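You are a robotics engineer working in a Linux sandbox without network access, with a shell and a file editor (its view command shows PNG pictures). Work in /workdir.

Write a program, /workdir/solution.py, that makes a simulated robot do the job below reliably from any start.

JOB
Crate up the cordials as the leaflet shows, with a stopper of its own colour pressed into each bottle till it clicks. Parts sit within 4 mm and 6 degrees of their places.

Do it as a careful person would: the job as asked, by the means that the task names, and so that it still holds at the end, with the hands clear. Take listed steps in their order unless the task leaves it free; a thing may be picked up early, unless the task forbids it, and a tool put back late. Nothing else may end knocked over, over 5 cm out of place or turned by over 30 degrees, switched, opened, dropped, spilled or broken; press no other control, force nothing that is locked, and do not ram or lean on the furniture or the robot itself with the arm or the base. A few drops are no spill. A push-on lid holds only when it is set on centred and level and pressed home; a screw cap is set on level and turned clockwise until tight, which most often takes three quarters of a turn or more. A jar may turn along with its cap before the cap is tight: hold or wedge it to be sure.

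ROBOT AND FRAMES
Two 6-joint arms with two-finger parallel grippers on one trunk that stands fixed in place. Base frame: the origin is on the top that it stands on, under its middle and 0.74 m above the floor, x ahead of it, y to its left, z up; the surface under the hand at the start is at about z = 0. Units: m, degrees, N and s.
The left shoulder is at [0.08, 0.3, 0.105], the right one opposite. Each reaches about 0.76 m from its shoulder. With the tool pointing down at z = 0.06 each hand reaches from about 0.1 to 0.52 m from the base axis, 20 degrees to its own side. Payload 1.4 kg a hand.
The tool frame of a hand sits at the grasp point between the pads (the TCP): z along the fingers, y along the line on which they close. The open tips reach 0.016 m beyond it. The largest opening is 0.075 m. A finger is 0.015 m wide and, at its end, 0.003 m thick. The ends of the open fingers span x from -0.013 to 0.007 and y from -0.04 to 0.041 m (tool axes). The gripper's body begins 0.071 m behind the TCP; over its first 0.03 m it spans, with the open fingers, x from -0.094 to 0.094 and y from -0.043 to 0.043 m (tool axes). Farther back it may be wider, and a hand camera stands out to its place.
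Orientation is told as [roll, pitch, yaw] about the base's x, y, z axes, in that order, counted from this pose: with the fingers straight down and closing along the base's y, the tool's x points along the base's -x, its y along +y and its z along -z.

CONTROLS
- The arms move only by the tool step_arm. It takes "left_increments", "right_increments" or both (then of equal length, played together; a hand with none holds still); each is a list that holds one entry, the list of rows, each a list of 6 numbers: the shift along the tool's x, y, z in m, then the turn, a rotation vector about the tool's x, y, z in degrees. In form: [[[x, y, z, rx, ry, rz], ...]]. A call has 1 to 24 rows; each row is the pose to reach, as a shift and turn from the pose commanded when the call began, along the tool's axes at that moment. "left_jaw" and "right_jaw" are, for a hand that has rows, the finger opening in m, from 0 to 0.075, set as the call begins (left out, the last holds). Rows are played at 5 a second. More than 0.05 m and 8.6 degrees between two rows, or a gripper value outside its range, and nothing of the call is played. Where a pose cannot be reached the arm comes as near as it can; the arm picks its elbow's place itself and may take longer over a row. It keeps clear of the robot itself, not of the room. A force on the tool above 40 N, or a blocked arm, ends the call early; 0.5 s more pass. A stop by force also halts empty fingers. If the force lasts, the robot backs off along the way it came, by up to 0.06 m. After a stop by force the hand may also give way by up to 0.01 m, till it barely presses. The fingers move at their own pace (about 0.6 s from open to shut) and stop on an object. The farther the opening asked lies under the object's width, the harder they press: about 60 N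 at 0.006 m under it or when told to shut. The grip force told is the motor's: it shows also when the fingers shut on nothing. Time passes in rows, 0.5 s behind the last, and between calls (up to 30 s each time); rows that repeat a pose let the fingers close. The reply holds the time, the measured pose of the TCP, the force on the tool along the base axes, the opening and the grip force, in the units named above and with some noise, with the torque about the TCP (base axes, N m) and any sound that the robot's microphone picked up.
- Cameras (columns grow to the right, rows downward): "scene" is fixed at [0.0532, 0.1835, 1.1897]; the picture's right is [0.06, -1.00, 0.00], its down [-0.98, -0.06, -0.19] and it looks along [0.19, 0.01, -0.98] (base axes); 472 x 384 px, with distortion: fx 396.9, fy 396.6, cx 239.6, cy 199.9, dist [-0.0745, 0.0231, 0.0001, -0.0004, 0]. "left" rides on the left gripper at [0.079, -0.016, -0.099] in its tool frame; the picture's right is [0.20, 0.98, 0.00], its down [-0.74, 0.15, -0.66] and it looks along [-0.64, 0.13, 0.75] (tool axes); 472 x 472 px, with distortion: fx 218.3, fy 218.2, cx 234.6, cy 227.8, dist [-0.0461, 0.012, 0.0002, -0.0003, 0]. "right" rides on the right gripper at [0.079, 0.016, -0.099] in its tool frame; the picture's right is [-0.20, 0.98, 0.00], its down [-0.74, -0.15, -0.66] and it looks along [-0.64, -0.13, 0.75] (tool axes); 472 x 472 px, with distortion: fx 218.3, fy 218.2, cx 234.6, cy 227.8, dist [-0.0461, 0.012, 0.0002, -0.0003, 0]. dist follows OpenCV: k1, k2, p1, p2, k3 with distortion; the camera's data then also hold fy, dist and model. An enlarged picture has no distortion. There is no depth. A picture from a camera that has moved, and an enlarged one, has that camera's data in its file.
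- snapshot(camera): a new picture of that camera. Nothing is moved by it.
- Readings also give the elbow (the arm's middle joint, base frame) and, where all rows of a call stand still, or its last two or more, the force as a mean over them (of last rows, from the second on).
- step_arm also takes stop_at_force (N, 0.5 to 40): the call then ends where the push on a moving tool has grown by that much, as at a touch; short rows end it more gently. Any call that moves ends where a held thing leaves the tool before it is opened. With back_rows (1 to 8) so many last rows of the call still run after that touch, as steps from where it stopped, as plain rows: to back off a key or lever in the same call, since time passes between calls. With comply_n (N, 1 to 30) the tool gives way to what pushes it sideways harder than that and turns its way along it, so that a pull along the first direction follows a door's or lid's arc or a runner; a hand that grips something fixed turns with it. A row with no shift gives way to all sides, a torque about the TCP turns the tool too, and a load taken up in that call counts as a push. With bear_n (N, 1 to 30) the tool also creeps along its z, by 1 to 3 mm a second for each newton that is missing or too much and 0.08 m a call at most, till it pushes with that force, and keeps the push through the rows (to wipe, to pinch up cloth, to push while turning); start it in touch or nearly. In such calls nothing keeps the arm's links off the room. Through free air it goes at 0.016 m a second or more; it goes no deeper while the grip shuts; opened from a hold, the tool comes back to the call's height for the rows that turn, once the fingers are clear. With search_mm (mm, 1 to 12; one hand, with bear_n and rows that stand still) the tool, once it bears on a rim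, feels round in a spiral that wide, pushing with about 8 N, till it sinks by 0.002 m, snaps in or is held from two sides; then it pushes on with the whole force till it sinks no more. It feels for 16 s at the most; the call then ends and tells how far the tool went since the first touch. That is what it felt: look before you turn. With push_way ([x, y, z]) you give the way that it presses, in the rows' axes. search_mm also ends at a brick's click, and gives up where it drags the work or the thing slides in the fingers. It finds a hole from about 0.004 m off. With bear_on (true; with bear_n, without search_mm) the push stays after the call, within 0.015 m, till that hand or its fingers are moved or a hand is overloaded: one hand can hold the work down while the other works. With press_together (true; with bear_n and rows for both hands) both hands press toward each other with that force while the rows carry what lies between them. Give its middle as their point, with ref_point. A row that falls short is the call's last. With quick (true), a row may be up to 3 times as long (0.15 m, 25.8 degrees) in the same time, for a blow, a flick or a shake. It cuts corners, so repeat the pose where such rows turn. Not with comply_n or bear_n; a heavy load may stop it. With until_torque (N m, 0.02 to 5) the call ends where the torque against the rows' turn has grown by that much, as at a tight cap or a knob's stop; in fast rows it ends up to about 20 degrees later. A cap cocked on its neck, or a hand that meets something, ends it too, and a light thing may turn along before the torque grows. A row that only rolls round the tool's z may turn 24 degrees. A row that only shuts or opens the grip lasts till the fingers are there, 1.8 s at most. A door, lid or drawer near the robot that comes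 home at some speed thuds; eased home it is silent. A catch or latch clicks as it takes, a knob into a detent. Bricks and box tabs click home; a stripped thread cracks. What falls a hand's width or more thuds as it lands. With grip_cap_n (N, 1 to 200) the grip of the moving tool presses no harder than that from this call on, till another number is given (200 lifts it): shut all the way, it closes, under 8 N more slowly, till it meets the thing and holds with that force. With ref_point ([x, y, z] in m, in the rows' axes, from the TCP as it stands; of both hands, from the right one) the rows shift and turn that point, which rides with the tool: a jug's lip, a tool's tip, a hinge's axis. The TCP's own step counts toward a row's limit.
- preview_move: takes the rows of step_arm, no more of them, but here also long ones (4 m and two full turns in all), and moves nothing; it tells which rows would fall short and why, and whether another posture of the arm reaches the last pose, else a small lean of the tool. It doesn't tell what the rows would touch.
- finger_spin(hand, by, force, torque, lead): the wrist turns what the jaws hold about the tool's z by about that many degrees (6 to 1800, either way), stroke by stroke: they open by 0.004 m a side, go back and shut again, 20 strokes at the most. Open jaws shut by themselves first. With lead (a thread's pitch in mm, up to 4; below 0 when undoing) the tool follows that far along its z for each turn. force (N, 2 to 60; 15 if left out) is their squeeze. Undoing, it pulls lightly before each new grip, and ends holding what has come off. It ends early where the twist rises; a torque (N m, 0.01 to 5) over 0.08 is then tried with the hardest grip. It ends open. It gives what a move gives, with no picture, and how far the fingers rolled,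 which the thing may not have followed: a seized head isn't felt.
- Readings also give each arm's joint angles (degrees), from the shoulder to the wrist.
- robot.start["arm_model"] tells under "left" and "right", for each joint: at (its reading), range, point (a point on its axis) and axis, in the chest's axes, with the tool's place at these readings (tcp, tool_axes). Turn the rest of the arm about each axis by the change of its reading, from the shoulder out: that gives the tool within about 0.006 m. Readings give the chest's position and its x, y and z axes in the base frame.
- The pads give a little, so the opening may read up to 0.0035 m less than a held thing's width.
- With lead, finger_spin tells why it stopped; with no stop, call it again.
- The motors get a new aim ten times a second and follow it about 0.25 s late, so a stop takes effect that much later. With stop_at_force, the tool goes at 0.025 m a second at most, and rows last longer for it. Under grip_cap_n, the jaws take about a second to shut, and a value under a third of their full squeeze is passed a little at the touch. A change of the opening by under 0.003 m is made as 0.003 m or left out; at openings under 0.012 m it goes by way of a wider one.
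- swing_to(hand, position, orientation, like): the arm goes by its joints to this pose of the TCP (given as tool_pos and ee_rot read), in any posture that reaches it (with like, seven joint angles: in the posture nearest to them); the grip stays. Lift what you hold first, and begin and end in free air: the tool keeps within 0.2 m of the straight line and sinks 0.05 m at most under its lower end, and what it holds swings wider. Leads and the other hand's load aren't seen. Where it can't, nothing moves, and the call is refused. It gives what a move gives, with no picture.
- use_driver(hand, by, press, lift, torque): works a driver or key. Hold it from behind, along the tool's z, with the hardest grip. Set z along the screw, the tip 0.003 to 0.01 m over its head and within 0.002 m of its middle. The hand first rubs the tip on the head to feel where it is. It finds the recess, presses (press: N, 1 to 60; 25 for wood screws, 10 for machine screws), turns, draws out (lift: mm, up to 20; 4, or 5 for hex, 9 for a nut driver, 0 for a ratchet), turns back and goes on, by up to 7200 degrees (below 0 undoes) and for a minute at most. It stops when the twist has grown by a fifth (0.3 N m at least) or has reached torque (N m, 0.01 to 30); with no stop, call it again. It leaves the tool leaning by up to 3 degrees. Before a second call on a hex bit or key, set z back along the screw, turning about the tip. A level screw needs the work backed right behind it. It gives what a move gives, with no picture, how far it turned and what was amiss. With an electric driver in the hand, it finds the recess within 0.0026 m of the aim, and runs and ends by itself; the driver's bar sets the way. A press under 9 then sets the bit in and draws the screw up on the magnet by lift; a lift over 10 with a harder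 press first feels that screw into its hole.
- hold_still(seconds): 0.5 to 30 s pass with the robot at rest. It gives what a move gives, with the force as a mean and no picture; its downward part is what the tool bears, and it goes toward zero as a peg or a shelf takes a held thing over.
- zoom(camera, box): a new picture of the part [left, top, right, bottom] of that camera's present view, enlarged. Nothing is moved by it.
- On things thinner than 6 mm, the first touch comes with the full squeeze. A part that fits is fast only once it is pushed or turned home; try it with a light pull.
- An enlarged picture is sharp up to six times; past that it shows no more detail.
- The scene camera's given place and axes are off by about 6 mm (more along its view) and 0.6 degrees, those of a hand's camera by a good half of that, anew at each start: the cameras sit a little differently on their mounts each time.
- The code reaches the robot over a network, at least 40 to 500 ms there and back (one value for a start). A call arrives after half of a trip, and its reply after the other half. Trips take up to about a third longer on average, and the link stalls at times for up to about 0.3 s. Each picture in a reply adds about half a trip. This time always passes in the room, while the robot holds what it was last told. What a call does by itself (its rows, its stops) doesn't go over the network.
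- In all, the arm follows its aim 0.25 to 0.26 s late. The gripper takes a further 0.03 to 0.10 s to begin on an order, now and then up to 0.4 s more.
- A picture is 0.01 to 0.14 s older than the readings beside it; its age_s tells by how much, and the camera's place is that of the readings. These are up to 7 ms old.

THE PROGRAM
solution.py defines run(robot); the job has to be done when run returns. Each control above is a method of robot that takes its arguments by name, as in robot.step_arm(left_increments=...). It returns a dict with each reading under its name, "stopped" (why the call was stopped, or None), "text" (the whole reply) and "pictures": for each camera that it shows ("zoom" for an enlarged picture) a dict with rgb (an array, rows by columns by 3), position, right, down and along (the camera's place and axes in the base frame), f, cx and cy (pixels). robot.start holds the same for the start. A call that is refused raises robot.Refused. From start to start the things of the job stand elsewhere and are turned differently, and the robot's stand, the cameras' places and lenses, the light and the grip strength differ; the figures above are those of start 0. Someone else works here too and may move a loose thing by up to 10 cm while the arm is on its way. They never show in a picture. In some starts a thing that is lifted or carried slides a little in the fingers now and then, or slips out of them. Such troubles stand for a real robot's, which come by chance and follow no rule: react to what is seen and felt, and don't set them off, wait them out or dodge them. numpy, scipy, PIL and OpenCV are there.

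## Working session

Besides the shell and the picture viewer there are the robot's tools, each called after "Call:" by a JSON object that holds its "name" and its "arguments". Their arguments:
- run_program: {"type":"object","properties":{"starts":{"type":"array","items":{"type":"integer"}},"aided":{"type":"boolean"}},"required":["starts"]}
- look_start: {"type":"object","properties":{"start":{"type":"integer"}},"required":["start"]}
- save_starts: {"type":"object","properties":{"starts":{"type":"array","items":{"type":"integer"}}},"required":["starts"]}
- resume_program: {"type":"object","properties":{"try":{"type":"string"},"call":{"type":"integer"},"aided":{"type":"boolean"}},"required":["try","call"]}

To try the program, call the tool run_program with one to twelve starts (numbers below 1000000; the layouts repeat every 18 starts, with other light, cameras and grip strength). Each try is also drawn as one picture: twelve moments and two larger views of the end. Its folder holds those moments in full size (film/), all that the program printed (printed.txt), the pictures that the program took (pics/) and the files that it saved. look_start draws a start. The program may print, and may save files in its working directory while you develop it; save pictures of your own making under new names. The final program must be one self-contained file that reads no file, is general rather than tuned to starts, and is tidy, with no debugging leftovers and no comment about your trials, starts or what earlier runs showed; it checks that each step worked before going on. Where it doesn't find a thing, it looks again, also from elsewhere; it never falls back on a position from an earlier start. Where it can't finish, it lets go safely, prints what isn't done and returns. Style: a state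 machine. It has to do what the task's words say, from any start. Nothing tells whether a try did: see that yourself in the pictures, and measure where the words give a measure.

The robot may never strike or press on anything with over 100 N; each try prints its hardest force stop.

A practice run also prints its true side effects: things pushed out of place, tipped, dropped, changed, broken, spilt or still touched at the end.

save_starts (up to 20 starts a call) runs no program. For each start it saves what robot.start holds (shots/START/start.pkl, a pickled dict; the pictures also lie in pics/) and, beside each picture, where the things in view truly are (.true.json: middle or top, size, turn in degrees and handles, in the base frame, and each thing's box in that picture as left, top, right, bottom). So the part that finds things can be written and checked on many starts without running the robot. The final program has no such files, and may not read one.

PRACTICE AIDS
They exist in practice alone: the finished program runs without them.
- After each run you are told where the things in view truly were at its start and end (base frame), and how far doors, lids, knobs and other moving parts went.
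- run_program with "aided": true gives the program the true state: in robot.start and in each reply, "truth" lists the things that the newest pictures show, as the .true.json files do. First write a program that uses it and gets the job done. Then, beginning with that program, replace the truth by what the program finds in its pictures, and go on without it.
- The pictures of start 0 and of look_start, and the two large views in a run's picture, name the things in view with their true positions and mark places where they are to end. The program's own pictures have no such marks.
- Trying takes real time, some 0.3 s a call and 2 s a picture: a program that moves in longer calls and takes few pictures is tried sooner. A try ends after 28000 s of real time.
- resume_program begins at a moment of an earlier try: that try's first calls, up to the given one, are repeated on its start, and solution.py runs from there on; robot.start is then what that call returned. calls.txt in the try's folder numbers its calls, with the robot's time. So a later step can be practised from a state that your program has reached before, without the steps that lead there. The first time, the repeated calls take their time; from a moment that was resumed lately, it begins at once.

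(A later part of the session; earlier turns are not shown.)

Call:
{"name": "run_program", "arguments": {"starts": [98,100,101,102,103,104,137,155,29,116,109,99], "aided": true}}

```text
start 98: the program ran to its end; ended at 1508 s after 758 calls; force stops 0; side effects: none; picture: runs/032_start98/film.png
truly, at the start (base frame, m): cordial crate middle [0.417, -0.04, 0.037], turned -9.0 degrees; long divider middle [0.259, 0.196, 0.055], turned -29.0 degrees; short divider middle [0.211, 0.108, 0.055], turned -29.0 degrees; short divider middle [0.235, 0.152, 0.055], turned -29.0 degrees; plum cordial bottle middle [0.688, -0.363, 0.083], turned 151.0 degrees; apple cordial bottle middle [0.751, -0.147, 0.083], turned -147.0 degrees; rhubarb cordial bottle middle [0.329, -0.441, 0.083], turned 147.0 degrees; rhubarb cordial bottle middle [0.532, -0.182, 0.083], turned -38.0 degrees; apple cordial bottle middle [0.514, -0.324, 0.083], turned 99.0 degrees; plum cordial bottle middle [0.435, -0.473, 0.083], turned 157.0 degrees; purple stopper middle [0.461, -0.218, 0.015], turned 114.0 degrees; yellow stopper middle [0.202, -0.021, 0.015], turned -39.0 degrees; pink stopper middle [0.334, -0.304, 0.015], turned 130.0 degrees; pink stopper middle [0.586, 0.023, 0.015], turned 50.0 degrees; yellow stopper middle [0.114, -0.095, 0.015], turned -4.0 degrees; purple stopper middle [0.159, 0.025, 0.015], turned 16.0 degrees
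truly, at the end (base frame, m): cordial crate middle [0.418, -0.04, 0.037], turned -9.0 degrees; long divider middle [0.418, -0.039, 0.051], turned -9.0 degrees; short divider middle [0.447, -0.044, 0.051], turned -99.0 degrees; short divider middle [0.389, -0.035, 0.051], turned -98.0 degrees; plum cordial bottle middle [0.472, -0.078, 0.091], turned -168.0 degrees; apple cordial bottle middle [0.414, -0.067, 0.091], turned -116.0 degrees; rhubarb cordial bottle middle [0.481, -0.019, 0.091], turned -151.0 degrees; rhubarb cordial bottle middle [0.355, -0.057, 0.091], turned -8.0 degrees; apple cordial bottle middle [0.421, -0.009, 0.091], turned 130.0 degrees; plum cordial bottle middle [0.363, -0.001, 0.091], turned -153.0 degrees; purple stopper middle [0.472, -0.078, 0.174], turned 134.0 degrees; yellow stopper middle [0.414, -0.067, 0.174], turned -79.0 degrees; pink stopper middle [0.355, -0.057, 0.174], turned 169.0 degrees; pink stopper middle [0.481, -0.019, 0.174], turned 74.0 degrees; yellow stopper middle [0.421, -0.009, 0.174], turned 35.0 degrees; purple stopper middle [0.363, -0.001, 0.174], turned -5.0 degrees
The crate is packed and all bottles are stoppered.
pictures 297 time 1507.6 rss 290
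calls 759 cpu 130

start 100: the program ran to its end; ended at 1089 s after 555 calls; force stops 0; side effects: none; picture: runs/032_start100/film.png
truly, at the start (base frame, m): cordial crate middle [0.365, 0.013, 0.037], turned -77.0 degrees; long divider middle [0.47, 0.29, 0.055], turned -70.0 degrees; short divider middle [0.376, 0.257, 0.055], turned -70.0 degrees; short divider middle [0.423, 0.274, 0.055], turned -70.0 degrees; plum cordial bottle middle [0.394, -0.242, 0.083], turned -8.0 degrees; apple cordial bottle middle [0.195, -0.207, 0.083], turned 33.0 degrees; rhubarb cordial bottle middle [0.58, -0.191, 0.083], turned 44.0 degrees; rhubarb cordial bottle middle [0.548, -0.28, 0.083], turned 84.0 degrees; apple cordial bottle middle [0.555, -0.103, 0.083], turned -150.0 degrees; plum cordial bottle middle [0.326, -0.374, 0.083], turned -40.0 degrees; purple stopper middle [0.241, -0.392, 0.015], turned 38.0 degrees; yellow stopper middle [0.21, 0.294, 0.015], turned -162.0 degrees; pink stopper middle [0.356, -0.127, 0.015], turned -91.0 degrees; pink stopper middle [0.158, 0.018, 0.015], turned -15.0 degrees; yellow stopper middle [0.285, -0.216, 0.015], turned 22.0 degrees; purple stopper middle [0.2, 0.22, 0.015], turned 21.0 degrees
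truly, at the end (base frame, m): cordial crate middle [0.365, 0.013, 0.037], turned -77.0 degrees; long divider middle [0.365, 0.012, 0.051], turned -77.0 degrees; short divider middle [0.359, 0.041, 0.051], turned 9.0 degrees; short divider middle [0.372, -0.017, 0.051], turned 10.0 degrees; plum cordial bottle middle [0.349, -0.051, 0.091], turned 25.0 degrees; apple cordial bottle middle [0.181, -0.196, 0.083], turned 36.0 degrees; rhubarb cordial bottle middle [0.58, -0.191, 0.083], turned 44.0 degrees; rhubarb cordial bottle middle [0.406, -0.039, 0.091], turned 97.0 degrees; apple cordial bottle middle [0.394, 0.015, 0.091], turned -137.0 degrees; plum cordial bottle middle [0.38, 0.075, 0.091], turned -6.0 degrees; purple stopper middle [0.241, -0.392, 0.015], turned 38.0 degrees; yellow stopper middle [0.21, 0.294, 0.015], turned -162.0 degrees; pink stopper middle [0.356, -0.127, 0.015], turned -91.0 degrees; pink stopper middle [0.158, 0.018, 0.015], turned -15.0 degrees; yellow stopper middle [0.285, -0.216, 0.015], turned 22.0 degrees; purple stopper middle [0.2, 0.22, 0.015], turned 21.0 degrees
Trouble: the left arm was stopped.
Trouble: the left arm was stopped.
Trouble: the left arm was stopped.
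Trouble: the right arm finds no free way.
Trouble: the right arm finds no free way.
Trouble: the left arm was stopped.
Trouble: the left arm was stopped.
Trouble: the left arm was stopped.
Trouble: the left arm was stopped.
Trouble: the left arm was stopped.
Trouble: the left arm was stopped.
Not done: apple bottle, rhubarb bottle, rhubarb stopper, apple stopper, plum stopper, plum stopper, apple stopper, rhubarb stopper.
pictures 223 time 1089.1 rss 274
calls 556 cpu 104

start 101: the program ran to its end; ended at 1094 s after 535 calls; force stops 0; side effects: none; picture: runs/032_start101/film.png
truly, at the start (base frame, m): cordial crate middle [0.398, 0.111, 0.037], turned -163.0 degrees; long divider middle [0.427, 0.33, 0.055], turned -104.0 degrees; short divider middle [0.33, 0.354, 0.055], turned -104.0 degrees; short divider middle [0.379, 0.342, 0.055], turned -104.0 degrees; plum cordial bottle middle [0.315, -0.198, 0.083], turned -136.0 degrees; apple cordial bottle middle [0.567, -0.269, 0.083], turned -46.0 degrees; rhubarb cordial bottle middle [0.4, -0.295, 0.083], turned 163.0 degrees; rhubarb cordial bottle middle [0.161, -0.066, 0.083], turned -50.0 degrees; apple cordial bottle middle [0.335, -0.1, 0.083], turned 65.0 degrees; plum cordial bottle middle [0.537, -0.077, 0.083], turned -50.0 degrees; purple stopper middle [0.31, -0.283, 0.015], turned -179.0 degrees; yellow stopper middle [0.165, 0.169, 0.015], turned -39.0 degrees; pink stopper middle [0.458, -0.039, 0.015], turned -67.0 degrees; pink stopper middle [0.139, 0.11, 0.015], turned 27.0 degrees; yellow stopper middle [0.236, -0.186, 0.015], turned 81.0 degrees; purple stopper middle [0.498, 0.332, 0.015], turned -93.0 degrees
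truly, at the end (base frame, m): cordial crate middle [0.398, 0.111, 0.037], turned -163.0 degrees; long divider middle [0.399, 0.112, 0.051], turned -163.0 degrees; short divider middle [0.37, 0.103, 0.051], turned 107.0 degrees; short divider middle [0.427, 0.12, 0.051], turned 106.0 degrees; plum cordial bottle middle [0.463, 0.099, 0.091], turned -95.0 degrees; apple cordial bottle middle [0.407, 0.085, 0.091], turned 1.0 degrees; rhubarb cordial bottle middle [0.348, 0.068, 0.091], turned -151.0 degrees; rhubarb cordial bottle middle [0.447, 0.156, 0.091], turned -13.0 degrees; apple cordial bottle middle [0.494, -0.207, 0.024], turned -145.0 degrees; plum cordial bottle middle [0.537, -0.077, 0.083], turned -50.0 degrees; purple stopper middle [0.322, -0.292, 0.015], turned 99.0 degrees; yellow stopper middle [0.165, 0.169, 0.015], turned -39.0 degrees; pink stopper middle [0.458, -0.039, 0.015], turned -67.0 degrees; pink stopper middle [0.139, 0.11, 0.015], turned 27.0 degrees; yellow stopper middle [0.236, -0.186, 0.015], turned 81.0 degrees; purple stopper middle [0.498, 0.332, 0.015], turned -93.0 degrees
Trouble: the left arm was stopped.
Trouble: the apple bottle is far off its target.
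Trouble: the apple bottle can't be set down as it is held.
Trouble: the apple bottle can't be set down as it is held.
Trouble: the apple bottle can't be set down as it is held.
Trouble: the apple bottle can't be set down as it is held.
Trouble: the apple bottle can't be set down as it is held.
Trouble: the apple bottle can't be set down as it is held.
Trouble: the apple bottle can't be set down as it is held.
Not done: apple bottle, plum bottle, plum stopper, apple stopper, rhubarb stopper, rhubarb stopper, apple stopper, plum stopper.
pictures 230 time 1093.3 rss 284
calls 536 cpu 101

start 102: the program ran to its end; ended at 1552 s after 759 calls; force stops 0; side effects: none; picture: runs/032_start102/film.png
truly, at the start (base frame, m): cordial crate middle [0.377, -0.225, 0.037], turned -87.0 degrees; long divider middle [0.354, 0.048, 0.055], turned -125.0 degrees; short divider middle [0.272, 0.105, 0.055], turned -125.0 degrees; short divider middle [0.313, 0.076, 0.055], turned -125.0 degrees; plum cordial bottle middle [0.144, -0.551, 0.083], turned 117.0 degrees; apple cordial bottle middle [0.478, -0.523, 0.083], turned -128.0 degrees; rhubarb cordial bottle middle [0.369, -0.527, 0.083], turned 140.0 degrees; rhubarb cordial bottle middle [0.522, -0.408, 0.083], turned 143.0 degrees; apple cordial bottle middle [0.322, -0.405, 0.083], turned -10.0 degrees; plum cordial bottle middle [0.531, -0.231, 0.083], turned 128.0 degrees; purple stopper middle [0.251, -0.441, 0.015], turned 114.0 degrees; yellow stopper middle [0.503, -0.317, 0.015], turned 138.0 degrees; pink stopper middle [0.188, -0.157, 0.015], turned 124.0 degrees; pink stopper middle [0.375, -0.628, 0.015], turned -93.0 degrees; yellow stopper middle [0.148, -0.47, 0.015],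 turned 63.0 degrees; purple stopper middle [0.285, -0.178, 0.013], turned 30.0 degrees
truly, at the end (base frame, m): cordial crate middle [0.381, -0.264, 0.037], turned -99.0 degrees; long divider middle [0.381, -0.264, 0.051], turned -99.0 degrees; short divider middle [0.376, -0.292, 0.051], turned 171.0 degrees; short divider middle [0.386, -0.235, 0.051], turned 171.0 degrees; plum cordial bottle middle [0.42, -0.212, 0.091], turned -170.0 degrees; apple cordial bottle middle [0.352, -0.259, 0.091], turned -67.0 degrees; rhubarb cordial bottle middle [0.362, -0.201, 0.091], turned -169.0 degrees; rhubarb cordial bottle middle [0.401, -0.326, 0.091], turned -175.0 degrees; apple cordial bottle middle [0.41, -0.267, 0.091], turned 37.0 degrees; plum cordial bottle middle [0.342, -0.318, 0.091], turned 178.0 degrees; purple stopper middle [0.42, -0.212, 0.174], turned 157.0 degrees; yellow stopper middle [0.352, -0.259, 0.174], turned 90.0 degrees; pink stopper middle [0.401, -0.326, 0.174], turned 116.0 degrees; pink stopper middle [0.362, -0.201, 0.174], turned -35.0 degrees; yellow stopper middle [0.41, -0.267, 0.174], turned 176.0 degrees; purple stopper middle [0.342, -0.318, 0.174], turned -1.0 degrees
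The crate is packed and all bottles are stoppered.
pictures 272 time 1551.7 rss 267
calls 760 cpu 147

start 103: the program ran to its end; ended at 2057 s after 904 calls; force stops 0; side effects: none; picture: runs/032_start103/film.png
truly, at the start (base frame, m): cordial crate middle [0.397, -0.134, 0.037], turned -146.0 degrees; long divider middle [0.47, 0.193, 0.055], turned -75.0 degrees; short divider middle [0.374, 0.166, 0.055], turned -75.0 degrees; short divider middle [0.422, 0.18, 0.055], turned -75.0 degrees; plum cordial bottle middle [0.213, -0.38, 0.083], turned -65.0 degrees; apple cordial bottle middle [0.328, -0.516, 0.083], turned 115.0 degrees; rhubarb cordial bottle middle [0.465, -0.421, 0.083], turned -74.0 degrees; rhubarb cordial bottle middle [0.125, -0.168, 0.083], turned -145.0 degrees; apple cordial bottle middle [0.378, -0.311, 0.083], turned 172.0 degrees; plum cordial bottle middle [0.608, -0.272, 0.083], turned -121.0 degrees; purple stopper middle [0.315, 0.018, 0.015], turned 169.0 degrees; pink stopper middle [0.194, -0.151, 0.015], turned -12.0 degrees; divider rack middle [0.422, 0.18, 0.013], turned -75.0 degrees; leaflet middle [0.646, 0.217, 0.133], turned -90.0 degrees; stopper block middle [0.245, -0.1, 0.009], turned -90.0 degrees
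truly, at the end (base frame, m): cordial crate middle [0.397, -0.099, 0.037], turned -169.0 degrees; long divider middle [0.398, -0.099, 0.051], turned 12.0 degrees; short divider middle [0.427, -0.093, 0.051], turned -78.0 degrees; short divider middle [0.369, -0.104, 0.051], turned -80.0 degrees; plum cordial bottle middle [0.462, -0.115, 0.091], turned -3.0 degrees; apple cordial bottle middle [0.402, -0.126, 0.091], turned -174.0 degrees; rhubarb cordial bottle middle [0.346, -0.138, 0.091], turned -25.0 degrees; rhubarb cordial bottle middle [0.45, -0.06, 0.091], turned -104.0 degrees; apple cordial bottle middle [0.393, -0.071, 0.091], turned -178.0 degrees; plum cordial bottle middle [0.335, -0.08, 0.091], turned -117.0 degrees; purple stopper middle [0.462, -0.115, 0.174], turned -139.0 degrees; yellow stopper middle [0.393, -0.071, 0.174], turned 144.0 degrees; pink stopper middle [0.346, -0.138, 0.174], turned 9.0 degrees; pink stopper middle [0.45, -0.06, 0.174], turned -130.0 degrees; yellow stopper middle [0.402, -0.126, 0.174], turned 60.0 degrees; purple stopper middle [0.335, -0.08, 0.174], turned -30.0 degrees
Trouble: the right arm was stopped.
Trouble: no way is found to bring the apple stopper to its place.
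Trouble: no way is found to bring the plum stopper to its place.
The crate is packed and all bottles are stoppered.
pictures 355 time 2056.2 rss 284
calls 905 cpu 200

start 104: the program ran to its end; ended at 1370 s after 771 calls; force stops 0; side effects: none; picture: runs/032_start104/film.png
truly, at the start (base frame, m): cordial crate middle [0.405, 0.014, 0.037], turned -92.0 degrees; long divider middle [0.44, 0.246, 0.055], turned -89.0 degrees; short divider middle [0.34, 0.245, 0.055], turned -89.0 degrees; short divider middle [0.387, 0.246, 0.055], turned -89.0 degrees; plum cordial bottle middle [0.177, -0.204, 0.083], turned -68.0 degrees; apple cordial bottle middle [0.375, -0.356, 0.083], turned 107.0 degrees; rhubarb cordial bottle middle [0.338, -0.185, 0.083], turned -89.0 degrees; rhubarb cordial bottle middle [0.24, -0.395, 0.083], turned 51.0 degrees; apple cordial bottle middle [0.142, -0.092, 0.083], turned -77.0 degrees; plum cordial bottle middle [0.552, -0.075, 0.083], turned 117.0 degrees; purple stopper middle [0.155, 0.086, 0.015], turned -143.0 degrees; yellow stopper middle [0.547, 0.023, 0.015], turned 52.0 degrees; pink stopper middle [0.23, 0.248, 0.015], turned -120.0 degrees; pink stopper middle [0.549, -0.168, 0.015], turned 145.0 degrees; yellow stopper middle [0.294, 0.067, 0.015], turned 106.0 degrees; purple stopper middle [0.277, 0.152, 0.013], turned 87.0 degrees
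truly, at the end (base frame, m): cordial crate middle [0.405, 0.014, 0.037], turned -92.0 degrees; long divider middle [0.405, 0.015, 0.051], turned -92.0 degrees; short divider middle [0.407, 0.044, 0.051], turned -4.0 degrees; short divider middle [0.404, -0.015, 0.051], turned -3.0 degrees; plum cordial bottle middle [0.439, 0.071, 0.091], turned -40.0 degrees; apple cordial bottle middle [0.376, 0.018, 0.091], turned -175.0 degrees; rhubarb cordial bottle middle [0.378, 0.074, 0.091], turned -83.0 degrees; rhubarb cordial bottle middle [0.431, -0.047, 0.091], turned 108.0 degrees; apple cordial bottle middle [0.436, 0.012, 0.091], turned -40.0 degrees; plum cordial bottle middle [0.374, -0.042, 0.091], turned 135.0 degrees; purple stopper middle [0.439, 0.071, 0.174], turned -125.0 degrees; yellow stopper middle [0.376, 0.018, 0.174], turned 88.0 degrees; pink stopper middle [0.378, 0.074, 0.174], turned -174.0 degrees; pink stopper middle [0.431, -0.047, 0.174], turned 162.0 degrees; yellow stopper middle [0.436, 0.012, 0.174], turned 74.0 degrees; purple stopper middle [0.374, -0.042, 0.174], turned 117.0 degrees
The crate is packed and all bottles are stoppered.
pictures 278 time 1369.7 rss 278
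calls 772 cpu 129

start 137: the program ran to its end; ended at 1400 s after 788 calls; force stops 0; side effects: none; picture: runs/032_start137/film.png
truly, at the start (base frame, m): cordial crate middle [0.398, 0.111, 0.037], turned -163.0 degrees; long divider middle [0.427, 0.33, 0.055], turned -104.0 degrees; short divider middle [0.33, 0.354, 0.055], turned -104.0 degrees; short divider middle [0.379, 0.342, 0.055], turned -104.0 degrees; plum cordial bottle middle [0.315, -0.198, 0.083], turned -136.0 degrees; apple cordial bottle middle [0.567, -0.269, 0.083], turned -46.0 degrees; rhubarb cordial bottle middle [0.4, -0.295, 0.083], turned 163.0 degrees; rhubarb cordial bottle middle [0.161, -0.066, 0.083], turned -50.0 degrees; apple cordial bottle middle [0.335, -0.1, 0.083], turned 65.0 degrees; plum cordial bottle middle [0.537, -0.077, 0.083], turned -50.0 degrees; purple stopper middle [0.31, -0.283, 0.015], turned -179.0 degrees; yellow stopper middle [0.165, 0.169, 0.015], turned -39.0 degrees; pink stopper middle [0.458, -0.039, 0.015], turned -67.0 degrees; pink stopper middle [0.139, 0.11, 0.015], turned 27.0 degrees; purple stopper middle [0.498, 0.332, 0.015], turned -93.0 degrees; divider rack middle [0.379, 0.342, 0.013], turned -104.0 degrees
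truly, at the end (base frame, m): cordial crate middle [0.398, 0.111, 0.037], turned -163.0 degrees; long divider middle [0.398, 0.111, 0.051], turned -164.0 degrees; short divider middle [0.369, 0.102, 0.051], turned 105.0 degrees; short divider middle [0.426, 0.119, 0.051], turned 106.0 degrees; plum cordial bottle middle [0.463, 0.098, 0.091], turned -100.0 degrees; apple cordial bottle middle [0.403, 0.083, 0.091], turned -1.0 degrees; rhubarb cordial bottle middle [0.348, 0.067, 0.091], turned -151.0 degrees; rhubarb cordial bottle middle [0.446, 0.156, 0.091], turned -14.0 degrees; apple cordial bottle middle [0.389, 0.138, 0.091], turned 79.0 degrees; plum cordial bottle middle [0.332, 0.122, 0.091], turned -55.0 degrees; purple stopper middle [0.332, 0.122, 0.174], turned -103.0 degrees; yellow stopper middle [0.389, 0.138, 0.174], turned -65.0 degrees; pink stopper middle [0.348, 0.067, 0.174], turned -91.0 degrees; pink stopper middle [0.446, 0.156, 0.174], turned 52.0 degrees; yellow stopper middle [0.403, 0.083, 0.174], turned 116.0 degrees; purple stopper middle [0.463, 0.098, 0.174], turned -117.0 degrees
The crate is packed and all bottles are stoppered.
pictures 297 time 1399.8 rss 296
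calls 789 cpu 135

start 155: the program ran to its end; ended at 1551 s after 783 calls; force stops 0; side effects: none; picture: runs/032_start155/film.png
truly, at the start (base frame, m): cordial crate middle [0.398, 0.111, 0.037], turned -163.0 degrees; long divider middle [0.427, 0.33, 0.055], turned -104.0 degrees; short divider middle [0.33, 0.354, 0.055], turned -104.0 degrees; short divider middle [0.379, 0.342, 0.055], turned -104.0 degrees; plum cordial bottle middle [0.315, -0.198, 0.083], turned -136.0 degrees; apple cordial bottle middle [0.567, -0.269, 0.083], turned -46.0 degrees; rhubarb cordial bottle middle [0.4, -0.295, 0.083], turned 163.0 degrees; rhubarb cordial bottle middle [0.161, -0.066, 0.083], turned -50.0 degrees; apple cordial bottle middle [0.335, -0.1, 0.083], turned 65.0 degrees; plum cordial bottle middle [0.537, -0.077, 0.083], turned -50.0 degrees; purple stopper middle [0.31, -0.283, 0.015], turned -179.0 degrees; yellow stopper middle [0.165, 0.169, 0.015], turned -39.0 degrees; pink stopper middle [0.458, -0.039, 0.015], turned -67.0 degrees; pink stopper middle [0.139, 0.11, 0.015], turned 27.0 degrees; yellow stopper middle [0.236, -0.186, 0.015], turned 81.0 degrees; purple stopper middle [0.498, 0.332, 0.015], turned -93.0 degrees
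truly, at the end (base frame, m): cordial crate middle [0.399, 0.111, 0.037], turned -163.0 degrees; long divider middle [0.399, 0.112, 0.051], turned -163.0 degrees; short divider middle [0.371, 0.103, 0.051], turned 107.0 degrees; short divider middle [0.427, 0.12, 0.051], turned 106.0 degrees; plum cordial bottle middle [0.464, 0.099, 0.091], turned -98.0 degrees; apple cordial bottle middle [0.407, 0.084, 0.091], turned 0.0 degrees; rhubarb cordial bottle middle [0.35, 0.068, 0.091], turned -140.0 degrees; rhubarb cordial bottle middle [0.446, 0.158, 0.091], turned -13.0 degrees; apple cordial bottle middle [0.389, 0.14, 0.091], turned 87.0 degrees; plum cordial bottle middle [0.333, 0.124, 0.091], turned -54.0 degrees; purple stopper middle [0.333, 0.124, 0.174], turned -103.0 degrees; yellow stopper middle [0.389, 0.14, 0.174], turned -54.0 degrees; pink stopper middle [0.35, 0.068, 0.174], turned -80.0 degrees; pink stopper middle [0.446, 0.158, 0.174], turned 53.0 degrees; yellow stopper middle [0.407, 0.084, 0.174], turned 116.0 degrees; purple stopper middle [0.464, 0.099, 0.174], turned -117.0 degrees
The crate is packed and all bottles are stoppered.
pictures 306 time 1550.2 rss 293
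calls 784 cpu 136

start 29: the program ran to its end; ended at 1429 s after 784 calls; force stops 0; side effects: none; picture: runs/032_start29/film.png
truly, at the start (base frame, m): cordial crate middle [0.398, 0.111, 0.037], turned -163.0 degrees; long divider middle [0.427, 0.33, 0.055], turned -104.0 degrees; short divider middle [0.33, 0.354, 0.055], turned -104.0 degrees; short divider middle [0.379, 0.342, 0.055], turned -104.0 degrees; plum cordial bottle middle [0.315, -0.198, 0.083], turned -136.0 degrees; apple cordial bottle middle [0.567, -0.269, 0.083], turned -46.0 degrees; rhubarb cordial bottle middle [0.4, -0.295, 0.083], turned 163.0 degrees; rhubarb cordial bottle middle [0.161, -0.066, 0.083], turned -50.0 degrees; apple cordial bottle middle [0.335, -0.1, 0.083], turned 65.0 degrees; plum cordial bottle middle [0.537, -0.077, 0.083], turned -50.0 degrees; purple stopper middle [0.31, -0.283, 0.015], turned -179.0 degrees; yellow stopper middle [0.165, 0.169, 0.015], turned -39.0 degrees; pink stopper middle [0.458, -0.039, 0.015], turned -67.0 degrees; pink stopper middle [0.139, 0.11, 0.015], turned 27.0 degrees; yellow stopper middle [0.236, -0.186, 0.015], turned 81.0 degrees; purple stopper middle [0.498, 0.332, 0.015], turned -93.0 degrees
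truly, at the end (base frame, m): cordial crate middle [0.398, 0.111, 0.037], turned -163.0 degrees; long divider middle [0.399, 0.111, 0.051], turned -164.0 degrees; short divider middle [0.37, 0.103, 0.051], turned 107.0 degrees; short divider middle [0.427, 0.119, 0.051], turned 108.0 degrees; plum cordial bottle middle [0.463, 0.098, 0.091], turned -100.0 degrees; apple cordial bottle middle [0.406, 0.084, 0.091], turned 1.0 degrees; rhubarb cordial bottle middle [0.348, 0.067, 0.091], turned -150.0 degrees; rhubarb cordial bottle middle [0.446, 0.157, 0.091], turned -13.0 degrees; apple cordial bottle middle [0.389, 0.139, 0.091], turned 91.0 degrees; plum cordial bottle middle [0.333, 0.122, 0.091], turned -42.0 degrees; purple stopper middle [0.333, 0.122, 0.174], turned -112.0 degrees; yellow stopper middle [0.389, 0.139, 0.174], turned -54.0 degrees; pink stopper middle [0.348, 0.067, 0.174], turned -89.0 degrees; pink stopper middle [0.446, 0.157, 0.174], turned 44.0 degrees; yellow stopper middle [0.406, 0.084, 0.174], turned 117.0 degrees; purple stopper middle [0.463, 0.098, 0.174], turned -116.0 degrees
The crate is packed and all bottles are stoppered.
pictures 309 time 1428.6 rss 286
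calls 785 cpu 139

start 116: the program ran to its end; ended at 1465 s after 772 calls; force stops 0; side effects: none; picture: runs/032_start116/film.png
truly, at the start (base frame, m): cordial crate middle [0.417, -0.04, 0.037], turned -9.0 degrees; long divider middle [0.259, 0.196, 0.055], turned -29.0 degrees; short divider middle [0.211, 0.108, 0.055], turned -29.0 degrees; short divider middle [0.235, 0.152, 0.055], turned -29.0 degrees; plum cordial bottle middle [0.688, -0.363, 0.083], turned 151.0 degrees; apple cordial bottle middle [0.751, -0.147, 0.083], turned -147.0 degrees; rhubarb cordial bottle middle [0.329, -0.441, 0.083], turned 147.0 degrees; rhubarb cordial bottle middle [0.532, -0.182, 0.083], turned -38.0 degrees; apple cordial bottle middle [0.514, -0.324, 0.083], turned 99.0 degrees; plum cordial bottle middle [0.435, -0.473, 0.083], turned 157.0 degrees; purple stopper middle [0.461, -0.218, 0.015], turned 114.0 degrees; yellow stopper middle [0.202, -0.021, 0.015], turned -39.0 degrees; pink stopper middle [0.334, -0.304, 0.015], turned 130.0 degrees; pink stopper middle [0.586, 0.023, 0.015], turned 50.0 degrees; yellow stopper middle [0.114, -0.095, 0.015], turned -4.0 degrees; purple stopper middle [0.159, 0.025, 0.015], turned 16.0 degrees
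truly, at the end (base frame, m): cordial crate middle [0.418, -0.039, 0.037], turned -9.0 degrees; long divider middle [0.417, -0.039, 0.051], turned -9.0 degrees; short divider middle [0.446, -0.044, 0.051], turned -101.0 degrees; short divider middle [0.389, -0.035, 0.051], turned -102.0 degrees; plum cordial bottle middle [0.472, -0.076, 0.091], turned -169.0 degrees; apple cordial bottle middle [0.412, -0.068, 0.091], turned -112.0 degrees; rhubarb cordial bottle middle [0.482, -0.018, 0.091], turned -151.0 degrees; rhubarb cordial bottle middle [0.353, -0.058, 0.091], turned -18.0 degrees; apple cordial bottle middle [0.423, -0.009, 0.091], turned 130.0 degrees; plum cordial bottle middle [0.365, 0.001, 0.091], turned -152.0 degrees; purple stopper middle [0.472, -0.076, 0.174], turned 134.0 degrees; yellow stopper middle [0.412, -0.068, 0.174], turned -80.0 degrees; pink stopper middle [0.353, -0.058, 0.174], turned 158.0 degrees; pink stopper middle [0.482, -0.018, 0.174], turned 71.0 degrees; yellow stopper middle [0.423, -0.009, 0.174], turned 35.0 degrees; purple stopper middle [0.365, 0.001, 0.174], turned -24.0 degrees
The crate is packed and all bottles are stoppered.
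pictures 287 time 1464.0 rss 289
calls 773 cpu 131

start 109: the program ran to its end; ended at 1747 s after 841 calls; force stops 0; side effects: none; picture: runs/032_start109/film.png
truly, at the start (base frame, m): cordial crate middle [0.56, 0.034, 0.037], turned -166.0 degrees; long divider middle [0.406, 0.42, 0.055], turned -65.0 degrees; short divider middle [0.316, 0.378, 0.055], turned -65.0 degrees; short divider middle [0.361, 0.399, 0.055], turned -65.0 degrees; plum cordial bottle middle [0.263, -0.191, 0.083], turned -106.0 degrees; apple cordial bottle middle [0.568, -0.125, 0.083], turned 112.0 degrees; rhubarb cordial bottle middle [0.362, -0.265, 0.083], turned -24.0 degrees; rhubarb cordial bottle middle [0.373, 0.035, 0.083], turned -49.0 degrees; apple cordial bottle middle [0.131, -0.028, 0.083], turned -126.0 degrees; plum cordial bottle middle [0.481, -0.148, 0.083], turned 63.0 degrees; purple stopper middle [0.16, -0.277, 0.015], turned 21.0 degrees; yellow stopper middle [0.346, 0.221, 0.015], turned -139.0 degrees; pink stopper middle [0.129, 0.055, 0.015], turned 87.0 degrees; pink stopper middle [0.346, -0.083, 0.015], turned -52.0 degrees; yellow stopper middle [0.343, 0.165, 0.015], turned -177.0 degrees; purple stopper middle [0.391, 0.157, 0.015], turned 84.0 degrees
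truly, at the end (base frame, m): cordial crate middle [0.535, 0.058, 0.037], turned -144.0 degrees; long divider middle [0.536, 0.058, 0.051], turned 36.0 degrees; short divider middle [0.512, 0.041, 0.051], turned -52.0 degrees; short divider middle [0.559, 0.075, 0.051], turned -51.0 degrees; plum cordial bottle middle [0.47, 0.047, 0.091], turned -50.0 degrees; apple cordial bottle middle [0.554, 0.036, 0.091], turned 128.0 degrees; rhubarb cordial bottle middle [0.506, 0.002, 0.091], turned 1.0 degrees; rhubarb cordial bottle middle [0.567, 0.116, 0.091], turned -31.0 degrees; apple cordial bottle middle [0.518, 0.08, 0.091], turned -59.0 degrees; plum cordial bottle middle [0.6, 0.069, 0.091], turned 87.0 degrees; purple stopper middle [0.6, 0.069, 0.174], turned 123.0 degrees; yellow stopper middle [0.554, 0.036, 0.174], turned -123.0 degrees; pink stopper middle [0.506, 0.002, 0.174], turned 104.0 degrees; pink stopper middle [0.567, 0.116, 0.174], turned 4.0 degrees; yellow stopper middle [0.518, 0.08, 0.174], turned -169.0 degrees; purple stopper middle [0.47, 0.047, 0.174], turned 90.0 degrees
The crate is packed and all bottles are stoppered.
pictures 309 time 1746.8 rss 269
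calls 842 cpu 245

start 99: the program ran to its end; ended at 1514 s after 764 calls; force stops 0; side effects: none; picture: runs/032_start99/film.png
truly, at the start (base frame, m): cordial crate middle [0.363, 0.199, 0.037], turned -85.0 degrees; long divider middle [0.464, 0.507, 0.055], turned -70.0 degrees; short divider middle [0.37, 0.473, 0.055], turned -70.0 degrees; short divider middle [0.417, 0.49, 0.055], turned -70.0 degrees; plum cordial bottle middle [0.105, 0.14, 0.083], turned 50.0 degrees; apple cordial bottle middle [0.375, -0.252, 0.083], turned -163.0 degrees; rhubarb cordial bottle middle [0.11, -0.015, 0.083], turned 41.0 degrees; rhubarb cordial bottle middle [0.321, 0.032, 0.083], turned 1.0 degrees; apple cordial bottle middle [0.327, -0.147, 0.083], turned -38.0 degrees; plum cordial bottle middle [0.416, -0.095, 0.083], turned 72.0 degrees; purple stopper middle [0.494, 0.061, 0.015], turned 87.0 degrees; pink stopper middle [0.466, 0.341, 0.015], turned 109.0 degrees; pink stopper middle [0.264, 0.407, 0.015], turned -166.0 degrees; yellow stopper middle [0.479, 0.152, 0.015], turned -57.0 degrees; purple stopper middle [0.525, 0.258, 0.015], turned -130.0 degrees; stopper block middle [0.245, 0.2, 0.009], turned -90.0 degrees
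truly, at the end (base frame, m): cordial crate middle [0.363, 0.199, 0.037], turned -85.0 degrees; long divider middle [0.363, 0.198, 0.051], turned 95.0 degrees; short divider middle [0.366, 0.168, 0.051], turned -175.0 degrees; short divider middle [0.361, 0.228, 0.051], turned -175.0 degrees; plum cordial bottle middle [0.34, 0.137, 0.091], turned 96.0 degrees; apple cordial bottle middle [0.336, 0.195, 0.091], turned -140.0 degrees; rhubarb cordial bottle middle [0.33, 0.255, 0.091], turned 86.0 degrees; rhubarb cordial bottle middle [0.398, 0.142, 0.091], turned 26.0 degrees; apple cordial bottle middle [0.394, 0.201, 0.091], turned -24.0 degrees; plum cordial bottle middle [0.388, 0.26, 0.091], turned 87.0 degrees; purple stopper middle [0.388, 0.26, 0.174], turned 93.0 degrees; yellow stopper middle [0.394, 0.201, 0.174], turned -14.0 degrees; pink stopper middle [0.33, 0.255, 0.174], turned 175.0 degrees; pink stopper middle [0.398, 0.142, 0.174], turned 130.0 degrees; yellow stopper middle [0.336, 0.195, 0.174], turned -113.0 degrees; purple stopper middle [0.34, 0.137, 0.174], turned -124.0 degrees
The crate is packed and all bottles are stoppered.
pictures 310 time 1513.0 rss 277
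calls 765 cpu 167
```

```bash
cd /workdir; grep -n "STOPPED\|TEXT\|TROUBLE" runs/032_start100/log.txt | cut -c1-230 | head -24; echo; grep -n "STOPPED\|TEXT\|TROUBLE" runs/032_start101/log.txt | cut -c1-230 | head -8; echo;  grep "STOPPED\|TEXT\|TROUBLE" runs/032_start103/log.txt | grep -v snap | cut -c1-230 | head
```

```text
294: 266  534s STOPPED stopped in row 9 (left hand): the held thing left the tool; the commanded pose is now the measured one
295: 267  535s TROUBLE the left arm was stopped
387: 369  737s STOPPED stopped in row 14 (left hand): the arm was blocked; the commanded pose is now the measured one
388: 370  738s TROUBLE the left arm was stopped
519: 490  965s STOPPED stopped in row 12 (left hand): the arm was blocked; the commanded pose is now the measured one
520: 491  966s TROUBLE the left arm was stopped
529: 496  968s TROUBLE the right arm finds no free way
538: 501  985s TROUBLE the right arm finds no free way
547: 507 1007s STOPPED stopped in row 6 (left hand): the arm was blocked; the commanded pose is now the measured one
548: 508 1008s TROUBLE the left arm was stopped
557: 514 1016s STOPPED stopped in row 6 (left hand): the arm was blocked; the commanded pose is now the measured one
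558: 515 1017s TROUBLE the left arm was stopped
567: 521 1025s STOPPED stopped in row 6 (left hand): the arm was blocked; the commanded pose is now the measured one
568: 522 1026s TROUBLE the left arm was stopped
577: 528 1034s STOPPED stopped in row 6 (left hand): the arm was blocked; the commanded pose is now the measured one
578: 529 1034s TROUBLE the left arm was stopped
587: 535 1042s STOPPED stopped in row 6 (left hand): the arm was blocked; the commanded pose is now the measured one
588: 536 1043s TROUBLE the left arm was stopped
597: 542 1051s STOPPED stopped in row 6 (left hand): the arm was blocked; the commanded pose is now the measured one
598: 543 1052s TROUBLE the left arm was stopped

505: 429  884s STOPPED stopped in row 6 (left hand): the held thing left the tool; the commanded pose is now the measured one
506: 430  885s TROUBLE the left arm was stopped
577: 483 1002s TROUBLE the apple bottle is far off its target
590: 488 1012s TROUBLE the apple bottle can't be set down as it is held
599: 493 1019s TROUBLE the apple bottle can't be set down as it is held
608: 498 1024s TROUBLE the apple bottle can't be set down as it is held
617: 503 1029s TROUBLE the apple bottle can't be set down as it is held
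626: 508 1034s TROUBLE the apple bottle can't be set down as it is held

 522 1187s STOPPED stopped in row 9 (right hand): the held thing left the tool; the commanded pose is now the measured one
 523 1188s TROUBLE the right arm was stopped
 782 1775s TROUBLE no way is found to bring the apple stopper to its place
 841 1910s TROUBLE no way is found to bring the plum stopper to its place
```

```bash
cd /workdir; ./lg 032_start100 255 545 | grep -v "fit scene 0\|glide\|fit left 0\|fit right 0" | grep "APPROACH\|STOPPED\|TROUBLE\|FOUND\|LOST\|TRUTH\| go \|RECOVER\|CARRY" | cut -c1-150 | head -90
```

```text
 255 go left [-77. 36. -44. -28. 3. 6.] miss [-0.3 0.2 -1.3]
 258 go left [-77. 36. -44. -28. 3. 6.] miss [-0. 0.4 0.7]
 266 STOPPED stopped in row 9 (left hand): the held thing left the tool; the commanded pose is now the measured one
 267 TROUBLE the left arm was stopped
 267 RECOVER
 267 LOST apple bottle [ 197.9 -218.3 113.2]
 282 FOUND apple bottle scene [ 194.8 -204.7 82.5] err[-0.2 1.3 -0.5] tilt 0.0/0
 309 APPROACH apple bottle [ 557.1 -104.1 82.5] left lean 60 [ 0. 0. 153.] price 1.8 to [394.7 19.1 8. ]
 310 go left [-37. 44. -56. -53. -13. -6.] miss [-2.5 -5.5 -1.2]
 313 go left [-37. 42. -38. -63. -13. -6.] miss [-1. 1.6 -3.2]
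 325 CARRY
 327 go left [-41. -6. 8. -61. 2. 3.] miss [ 1.6 -0.3 1.1]
 352 APPROACH plum bottle [ 326.1 -375.7 82.4] left lean 80 [ 0. 0. 153.] price 1.8 to [381.4 76.1 7.9]
 354 go right [111. -19. -8. -8. -39. -71.] miss [-5.1 -1.2 -0.5]
 356 go left [-69. 55. -45. -90. -2. 1.] miss [ 3.8 -0.2 -1.8]
 359 go left [-69. 55. -45. -90. -2. 1.] miss [ 1.8 -0.5 0.5]
 369 STOPPED stopped in row 14 (left hand): the arm was blocked; the commanded pose is now the measured one
 370 TROUBLE the left arm was stopped
 370 RECOVER
 373 CARRY
 376 go left [-34. -28. 40. -91. -4. -0.] miss [2. 1.6 0.5]
 417 APPROACH plum bottle [ 394.7 -242.6 82.5] right lean 36 [ 0. 0. 153.] price 0.6 to [349.5 -51.2 7.8]
 419 go left [-55. -34. 23. -42. -4. 15.] miss [2.6 2.1 0.8]
 421 go right [ 9. -5. 1. -31. 0. 0.] miss [-0.2 5.2 1.1]
 424 go right [ 9. -7. 13. -40. 0. 0.] miss [ 1.4 0.9 -1.1]
 437 CARRY
 439 go right [ 40. 7. -20. -22. 2. 2.] miss [-2. -1.6 -1.6]
 474 APPROACH apple bottle [ 194.4 -204.8 82.4] left lean 80 [ 0. 0. 153.] price 1.9 to [337.4 6.7 7.7]
 477 go right [103. -34. 14. -8. 25. -66.] miss [-0.5 -3. -0.1]
 478 go left [-74. 3. 9. -92. -6. 0.] miss [-0.8 0.9 0.5]
 481 go left [ -75. 7. 28. -115. -6. 0.] miss [-2.5 -1. 3.1]
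 490 STOPPED stopped in row 12 (left hand): the arm was blocked; the commanded pose is now the measured one
 491 TROUBLE the left arm was stopped
 491 RECOVER
 496 CARRY
 496 TROUBLE the right arm finds no free way
 496 RECOVER
 501 CARRY
 501 TROUBLE the right arm finds no free way
 501 RECOVER
 506 CARRY
 507 STOPPED stopped in row 6 (left hand): the arm was blocked; the commanded pose is now the measured one
 508 TROUBLE the left arm was stopped
 508 RECOVER
 513 CARRY
 514 STOPPED stopped in row 6 (left hand): the arm was blocked; the commanded pose is now the measured one
 515 TROUBLE the left arm was stopped
 515 RECOVER
 520 CARRY
 521 STOPPED stopped in row 6 (left hand): the arm was blocked; the commanded pose is now the measured one
 522 TROUBLE the left arm was stopped
 522 RECOVER
 527 CARRY
 528 STOPPED stopped in row 6 (left hand): the arm was blocked; the commanded pose is now the measured one
 529 TROUBLE the left arm was stopped
 529 RECOVER
 534 CARRY
 535 STOPPED stopped in row 6 (left hand): the arm was blocked; the commanded pose is now the measured one
 536 TROUBLE the left arm was stopped
 536 RECOVER
 541 CARRY
 542 STOPPED stopped in row 6 (left hand): the arm was blocked; the commanded pose is now the measured one
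 543 TROUBLE the left arm was stopped
```

```bash
cd /workdir; ./lg 032_start101 415 495 | grep -v "fit scene 0\|fit left 0\|fit right 0" | cut -c1-170 | head -110
```

```text
 416 go left [-55. 29. -31. -33. 2. 5.] miss [ 0.5 -0.5 -0.4]
 416 REACH
 418 fit left bottle n133 s0.60 err[ 8.5 -0.3 -0.7] tilt 0.2/0
 418 fit scene bottle n63 s0.68 err[ 8.4 -0.3 -0.7] tilt 0.2/0
 419 glide l miss [-2.5 -0.4 0.2] push 0.0 F [ 4. -4. 4.] jaw 55.8 tilt 0.1
 420 fit left bottle n117 s0.63 err[ 8.3 -0.4 -0.7] tilt 0.2/0
 421 glide l miss [-1.7 -1.3 0.7] push 0.0 F [-3. 5. -2.] jaw 55.8 tilt 0.3
 422 glide l miss [ 1.1 -0.7 0.3] push 0.0 F [-1. 1. -0.] jaw 55.8 tilt 0.4
 423 glide l miss [ 0. -0.5 0. ] push 0.0 F [ 3. -3. 1.] jaw 55.8 tilt 0.1
 423 GRASP
 424 LIFT
 425 glide l miss [-0.8 -1.4 1.8] h 20.4 push 0.0 F [-2. 2. -5.] jaw 26.6 tilt 0.4
 427 fit left bottle n118 s0.69 err[ 7.8 0.5 -0.8] tilt 0.5/1 miss [ -53.6 -242.5 20.5]
 427 fit scene bottle n58 s0.66 err[ 7.8 0.5 -0.6] tilt 0.5/1 | crate n36 s0.54 err[6.2 2. 0.3] tilt 0.3/0 miss [ -53.5 -242.6 20.7]
 428 CARRY
 429 STOPPED stopped in row 6 (left hand): the held thing left the tool; the commanded pose is now the measured one
 430 TROUBLE the left arm was stopped
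 430 RECOVER
 430 LOST apple bottle [367.4 -68.1 158.1]
 431 TRACE
 432 TRUTH NEW apple cordial bottle [ 401. -217. 24.] 157.0 91
 432 TRUTH NEW purple stopper [ 322. -292. 15.] 99.0 0
 433 fit right bottle n44 s0.33 err[-9.9 54.4 -1.5] tilt 1.6/0
 433 fit scene bottle n62 s0.25 err[-10. 54.4 -1.6] tilt 1.5/0
 433 fit right bottle n42 s0.28 err[-11.9 57.8 -1.4] tilt 1.1/0
 433 fit scene bottle n61 s0.28 err[-12.2 57.4 -1.4] tilt 1.0/0
 433 NEG apple bottle right seen 0.38 match -0.87 n44 s0.33 err[-10. 54.4 -1.6] tilt 1.5/0
 433 NEG apple bottle scene seen 0.73 match -0.38 n62 s0.25 err[-10. 54.4 -1.6] tilt 1.5/0
 433 SEARCH
 443 fit scene 
 446 FOUND apple bottle left [ 419.2 -191.1 26. ] err[18.2 25.9 2. ] tilt 89.9/91
 452 fit left bottle n88 s0.47 err[17.4 25.2 1.9] tilt 89.4/91
 452 CHOOSE
 452 APPROACH apple bottle [ 418.4 -191.8 25.9] right lean 90 [ 0. 0. 85.] price 13.3 to [ 462.5 -278.7 26. ]
 454 go right [ 22. 16. -30. -6. 1. 44.] miss [0.5 1.5 3.4]
 457 go right [ 22. 29. -7. -22. 1. 43.] miss [-1.6 -1.7 0.9]
 457 REACH
 458 fit right bottle n99 s0.51 err[17. 23.8 1.8] tilt 88.9/91
 458 BETTER apple bottle [ 0.7 -0. 138.7 -179.9 -0.1 1.3] err[17. 23.8 1.8] tilt 88.9/91
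 458 fit right bottle n92 s0.65 err[ 7.1 -0.7 1.8] tilt 91.4/91
 458 CHOOSE
 458 APPROACH apple bottle [ 408.1 -217.7 25.8] right lean -40 [ 0. 0. 153.] price 9.2 to [ 454. -244.9 0. ]
 460 go right [-16. 2. -5. -5. 52. 77.] miss [-1.5 0.8 2.1]
 463 go right [-16. 11. 27. -37. 52. 77.] miss [ 0.4 -1.7 1.6]
 463 REACH
 465 fit right bottle n158 s0.53 err[8.2 0. 1.4] tilt 91.3/91
 465 fit scene bottle n22 s0.36 err[8.9 0.8 1.2] tilt 91.4/91
 466 glide r miss [ 1.3 -2. 1.5] push 0.0 F [-1. -0. -0.] jaw 55.8 tilt 0.7
 467 glide r miss [ 1. -0.6 0.5] push 0.0 F [ 1. -1. 1.] jaw 55.8 tilt 0.3
 468 glide r miss [-2.1 0.5 1.3] push 0.0 F [ 0. -0. 3.] jaw 55.8 tilt 0.5
 469 fit right bottle n114 s0.52 err[10.2 -0.5 1. ] tilt 91.3/91
 470 glide r miss [-2.1 1. 0.9] push 0.0 F [ 2. -2. 2.] jaw 55.8 tilt 0.3
 471 glide r miss [-1.3 0.7 0.6] push 0.0 F [-4. 2. 0.] jaw 55.8 tilt 0.3
 472 glide r miss [-0.9 0.6 0.7] push 0.0 F [-2. 0. 1.] jaw 55.8 tilt 0.3
 472 GRASP
 473 LIFT
 474 glide r miss [ 4.7 -0.3 0.5] h 55.3 push 0.0 F [-0. 0. -6.] jaw 26.6 tilt 1.1
 475 fit right bottle n89 s0.48 err[10.8 2.3 21.7] tilt 94.2/79 miss [ -9. 105.6 67.8]
 475 BETTER apple bottle [-42.6 -1.8 -0.2 -0.5 15.1 -0.5] err[10.8 2.3 21.7] tilt 94.2/79
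 475 fit right bottle n143 s0.59 err[9.5 2.4 0.4] tilt 78.7/79 miss [-12.4 105.1 24.3]
 476 CARRY
 478 go right [ 25. 18. -12. -11. -26. 100.] miss [ 1.7 2.3 -3.8]
 478 ALIGN
 483 fit right bottle n120 s0.25 err[-7. 24.7 -8.7] tilt 0.8/26 miss [ 2.5 5.6 27.8]
 483 fit left bottle n65 s0.13 err[-7. 24.7 -8.7] tilt 0.8/26 miss [ 2.5 5.6 27.8]
 483 fit scene bottle n46 s0.06 err[-7. 24.6 -8.7] tilt 0.8/26 miss [ 2.5 5.6 27.8]
 483 BETTER apple bottle [-43.3 -2.3 5.7 -1.4 12.2 -0.6] err[-7. 24.6 -8.7] tilt 0.8/26
 483 fit right bottle n144 s0.38 err[6.7 4.2 0.6] tilt 9.5/26 miss [ 25.4 -25.4 38.3]
 483 fit left bottle n61 s0.34 err[6.7 3.9 1.2] tilt 9.5/26 miss [ 25.5 -25.7 38.9]
 483 fit scene bottle n48 s0.18 err[6.7 3.9 1.2] tilt 9.5/26 miss [ 25.5 -25.7 38.9]
 483 fit right bottle n120 s0.25 err[-7. 24.7 -8.7] tilt 0.8/26 miss [ 2.5 5.6 27.8]
 483 fit left bottle n60 s0.24 err[-7. 24.7 -8.7] tilt 0.8/26 miss [ 2.5 5.6 27.8]
 483 fit scene bottle n50 s0.06 err[-7. 24.6 -8.7] tilt 0.8/26 miss [ 2.5 5.6 27.8]
 483 BETTER apple bottle [-43.7 -8.9 12.1 -3.5 14.9 0.6] err[-7. 24.6 -8.7] tilt 0.8/26
 483 fit right bottle n136 s0.38 err[ 7. 6. -2.6] tilt 14.4/26 miss [ 30.1 -29. 36.5]
 483 fit left bottle n52 s0.37 err[ 16.6 -3.8 -11.3] tilt 17.3/26 miss [ 40.6 -43.4 29. ]
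 483 fit scene bottle n41 s0.26 err[ 13. -3. -11.5] tilt 18.2/26 miss [ 38.8 -42.6 29.2]
 483 TROUBLE the apple bottle is far off its target
 483 RECOVER
 483 LIFT
 484 glide r miss [ 3.1 0.2 -1.1] h 39.8 push 0.0 F [-2. -2. -4.] jaw 25.6 tilt 0.4
 487 fit left bottle n81 s0.34 err[7.7 3.2 1.6] tilt 10.8/26 miss [ 28.7 -26.9 39.6]
 487 fit right bottle n146 s0.37 err[7.3 3.8 1.5] tilt 10.1/26 miss [ 27.6 -25.4 39.3]
 487 fit scene bottle n56 s0.13 err[7.3 3.8 1.5] tilt 10.1/26 miss [ 27.6 -25.4 39.3]
 487 BETTER apple bottle [-26.4 -0.3 0.7 0.2 15.8 1.1] err[7.3 3.8 1.5] tilt 10.1/26
 487 fit left bottle n77 s0.58 err[ 9.8 0.7 -0.6] tilt 25.8/26 miss [ 41.8 -46.7 44.1]
 487 fit right bottle n149 s0.48 err[9.5 1. 0.1] tilt 26.5/26 miss [ 42.1 -47.3 45.3]
 487 fit scene bottle n60 s0.57 err[10. 1. 0.] tilt 26.6/26 miss [ 42.6 -47.3 45.3]
 488 CARRY
 488 TROUBLE the apple bottle can't be set down as it is held
 488 RECOVER
 488 LIFT
 489 glide r miss [ 2. -1.3 0.1] h 47.4 push 0.0 F [-2. -1. -4.] jaw 25.6 tilt 0.4
 492 fit left bottle n83 s0.54 err[9.8 0.8 0.3] tilt 26.9/27 miss [ 43.6 -47.9 46.7]
 492 fit right bottle n120 s0.51 err[9.8 0.6 0.6] tilt 27.2/27 miss [ 43.7 -48.4 47.2]
 492 fit scene bottle n61 s0.55 err[10. 0.6 0.4] tilt 27.3/27 miss [ 44. -48.5 47. ]
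 493 CARRY
 493 TROUBLE the apple bottle can't be set down as it is held
 493 RECOVER
 493 LIFT
 494 glide r miss [ 1.9 -1.6 -0.7] h 48.4 push 0.0 F [-3. -2. -5.] jaw 25.6 tilt 0.5
```

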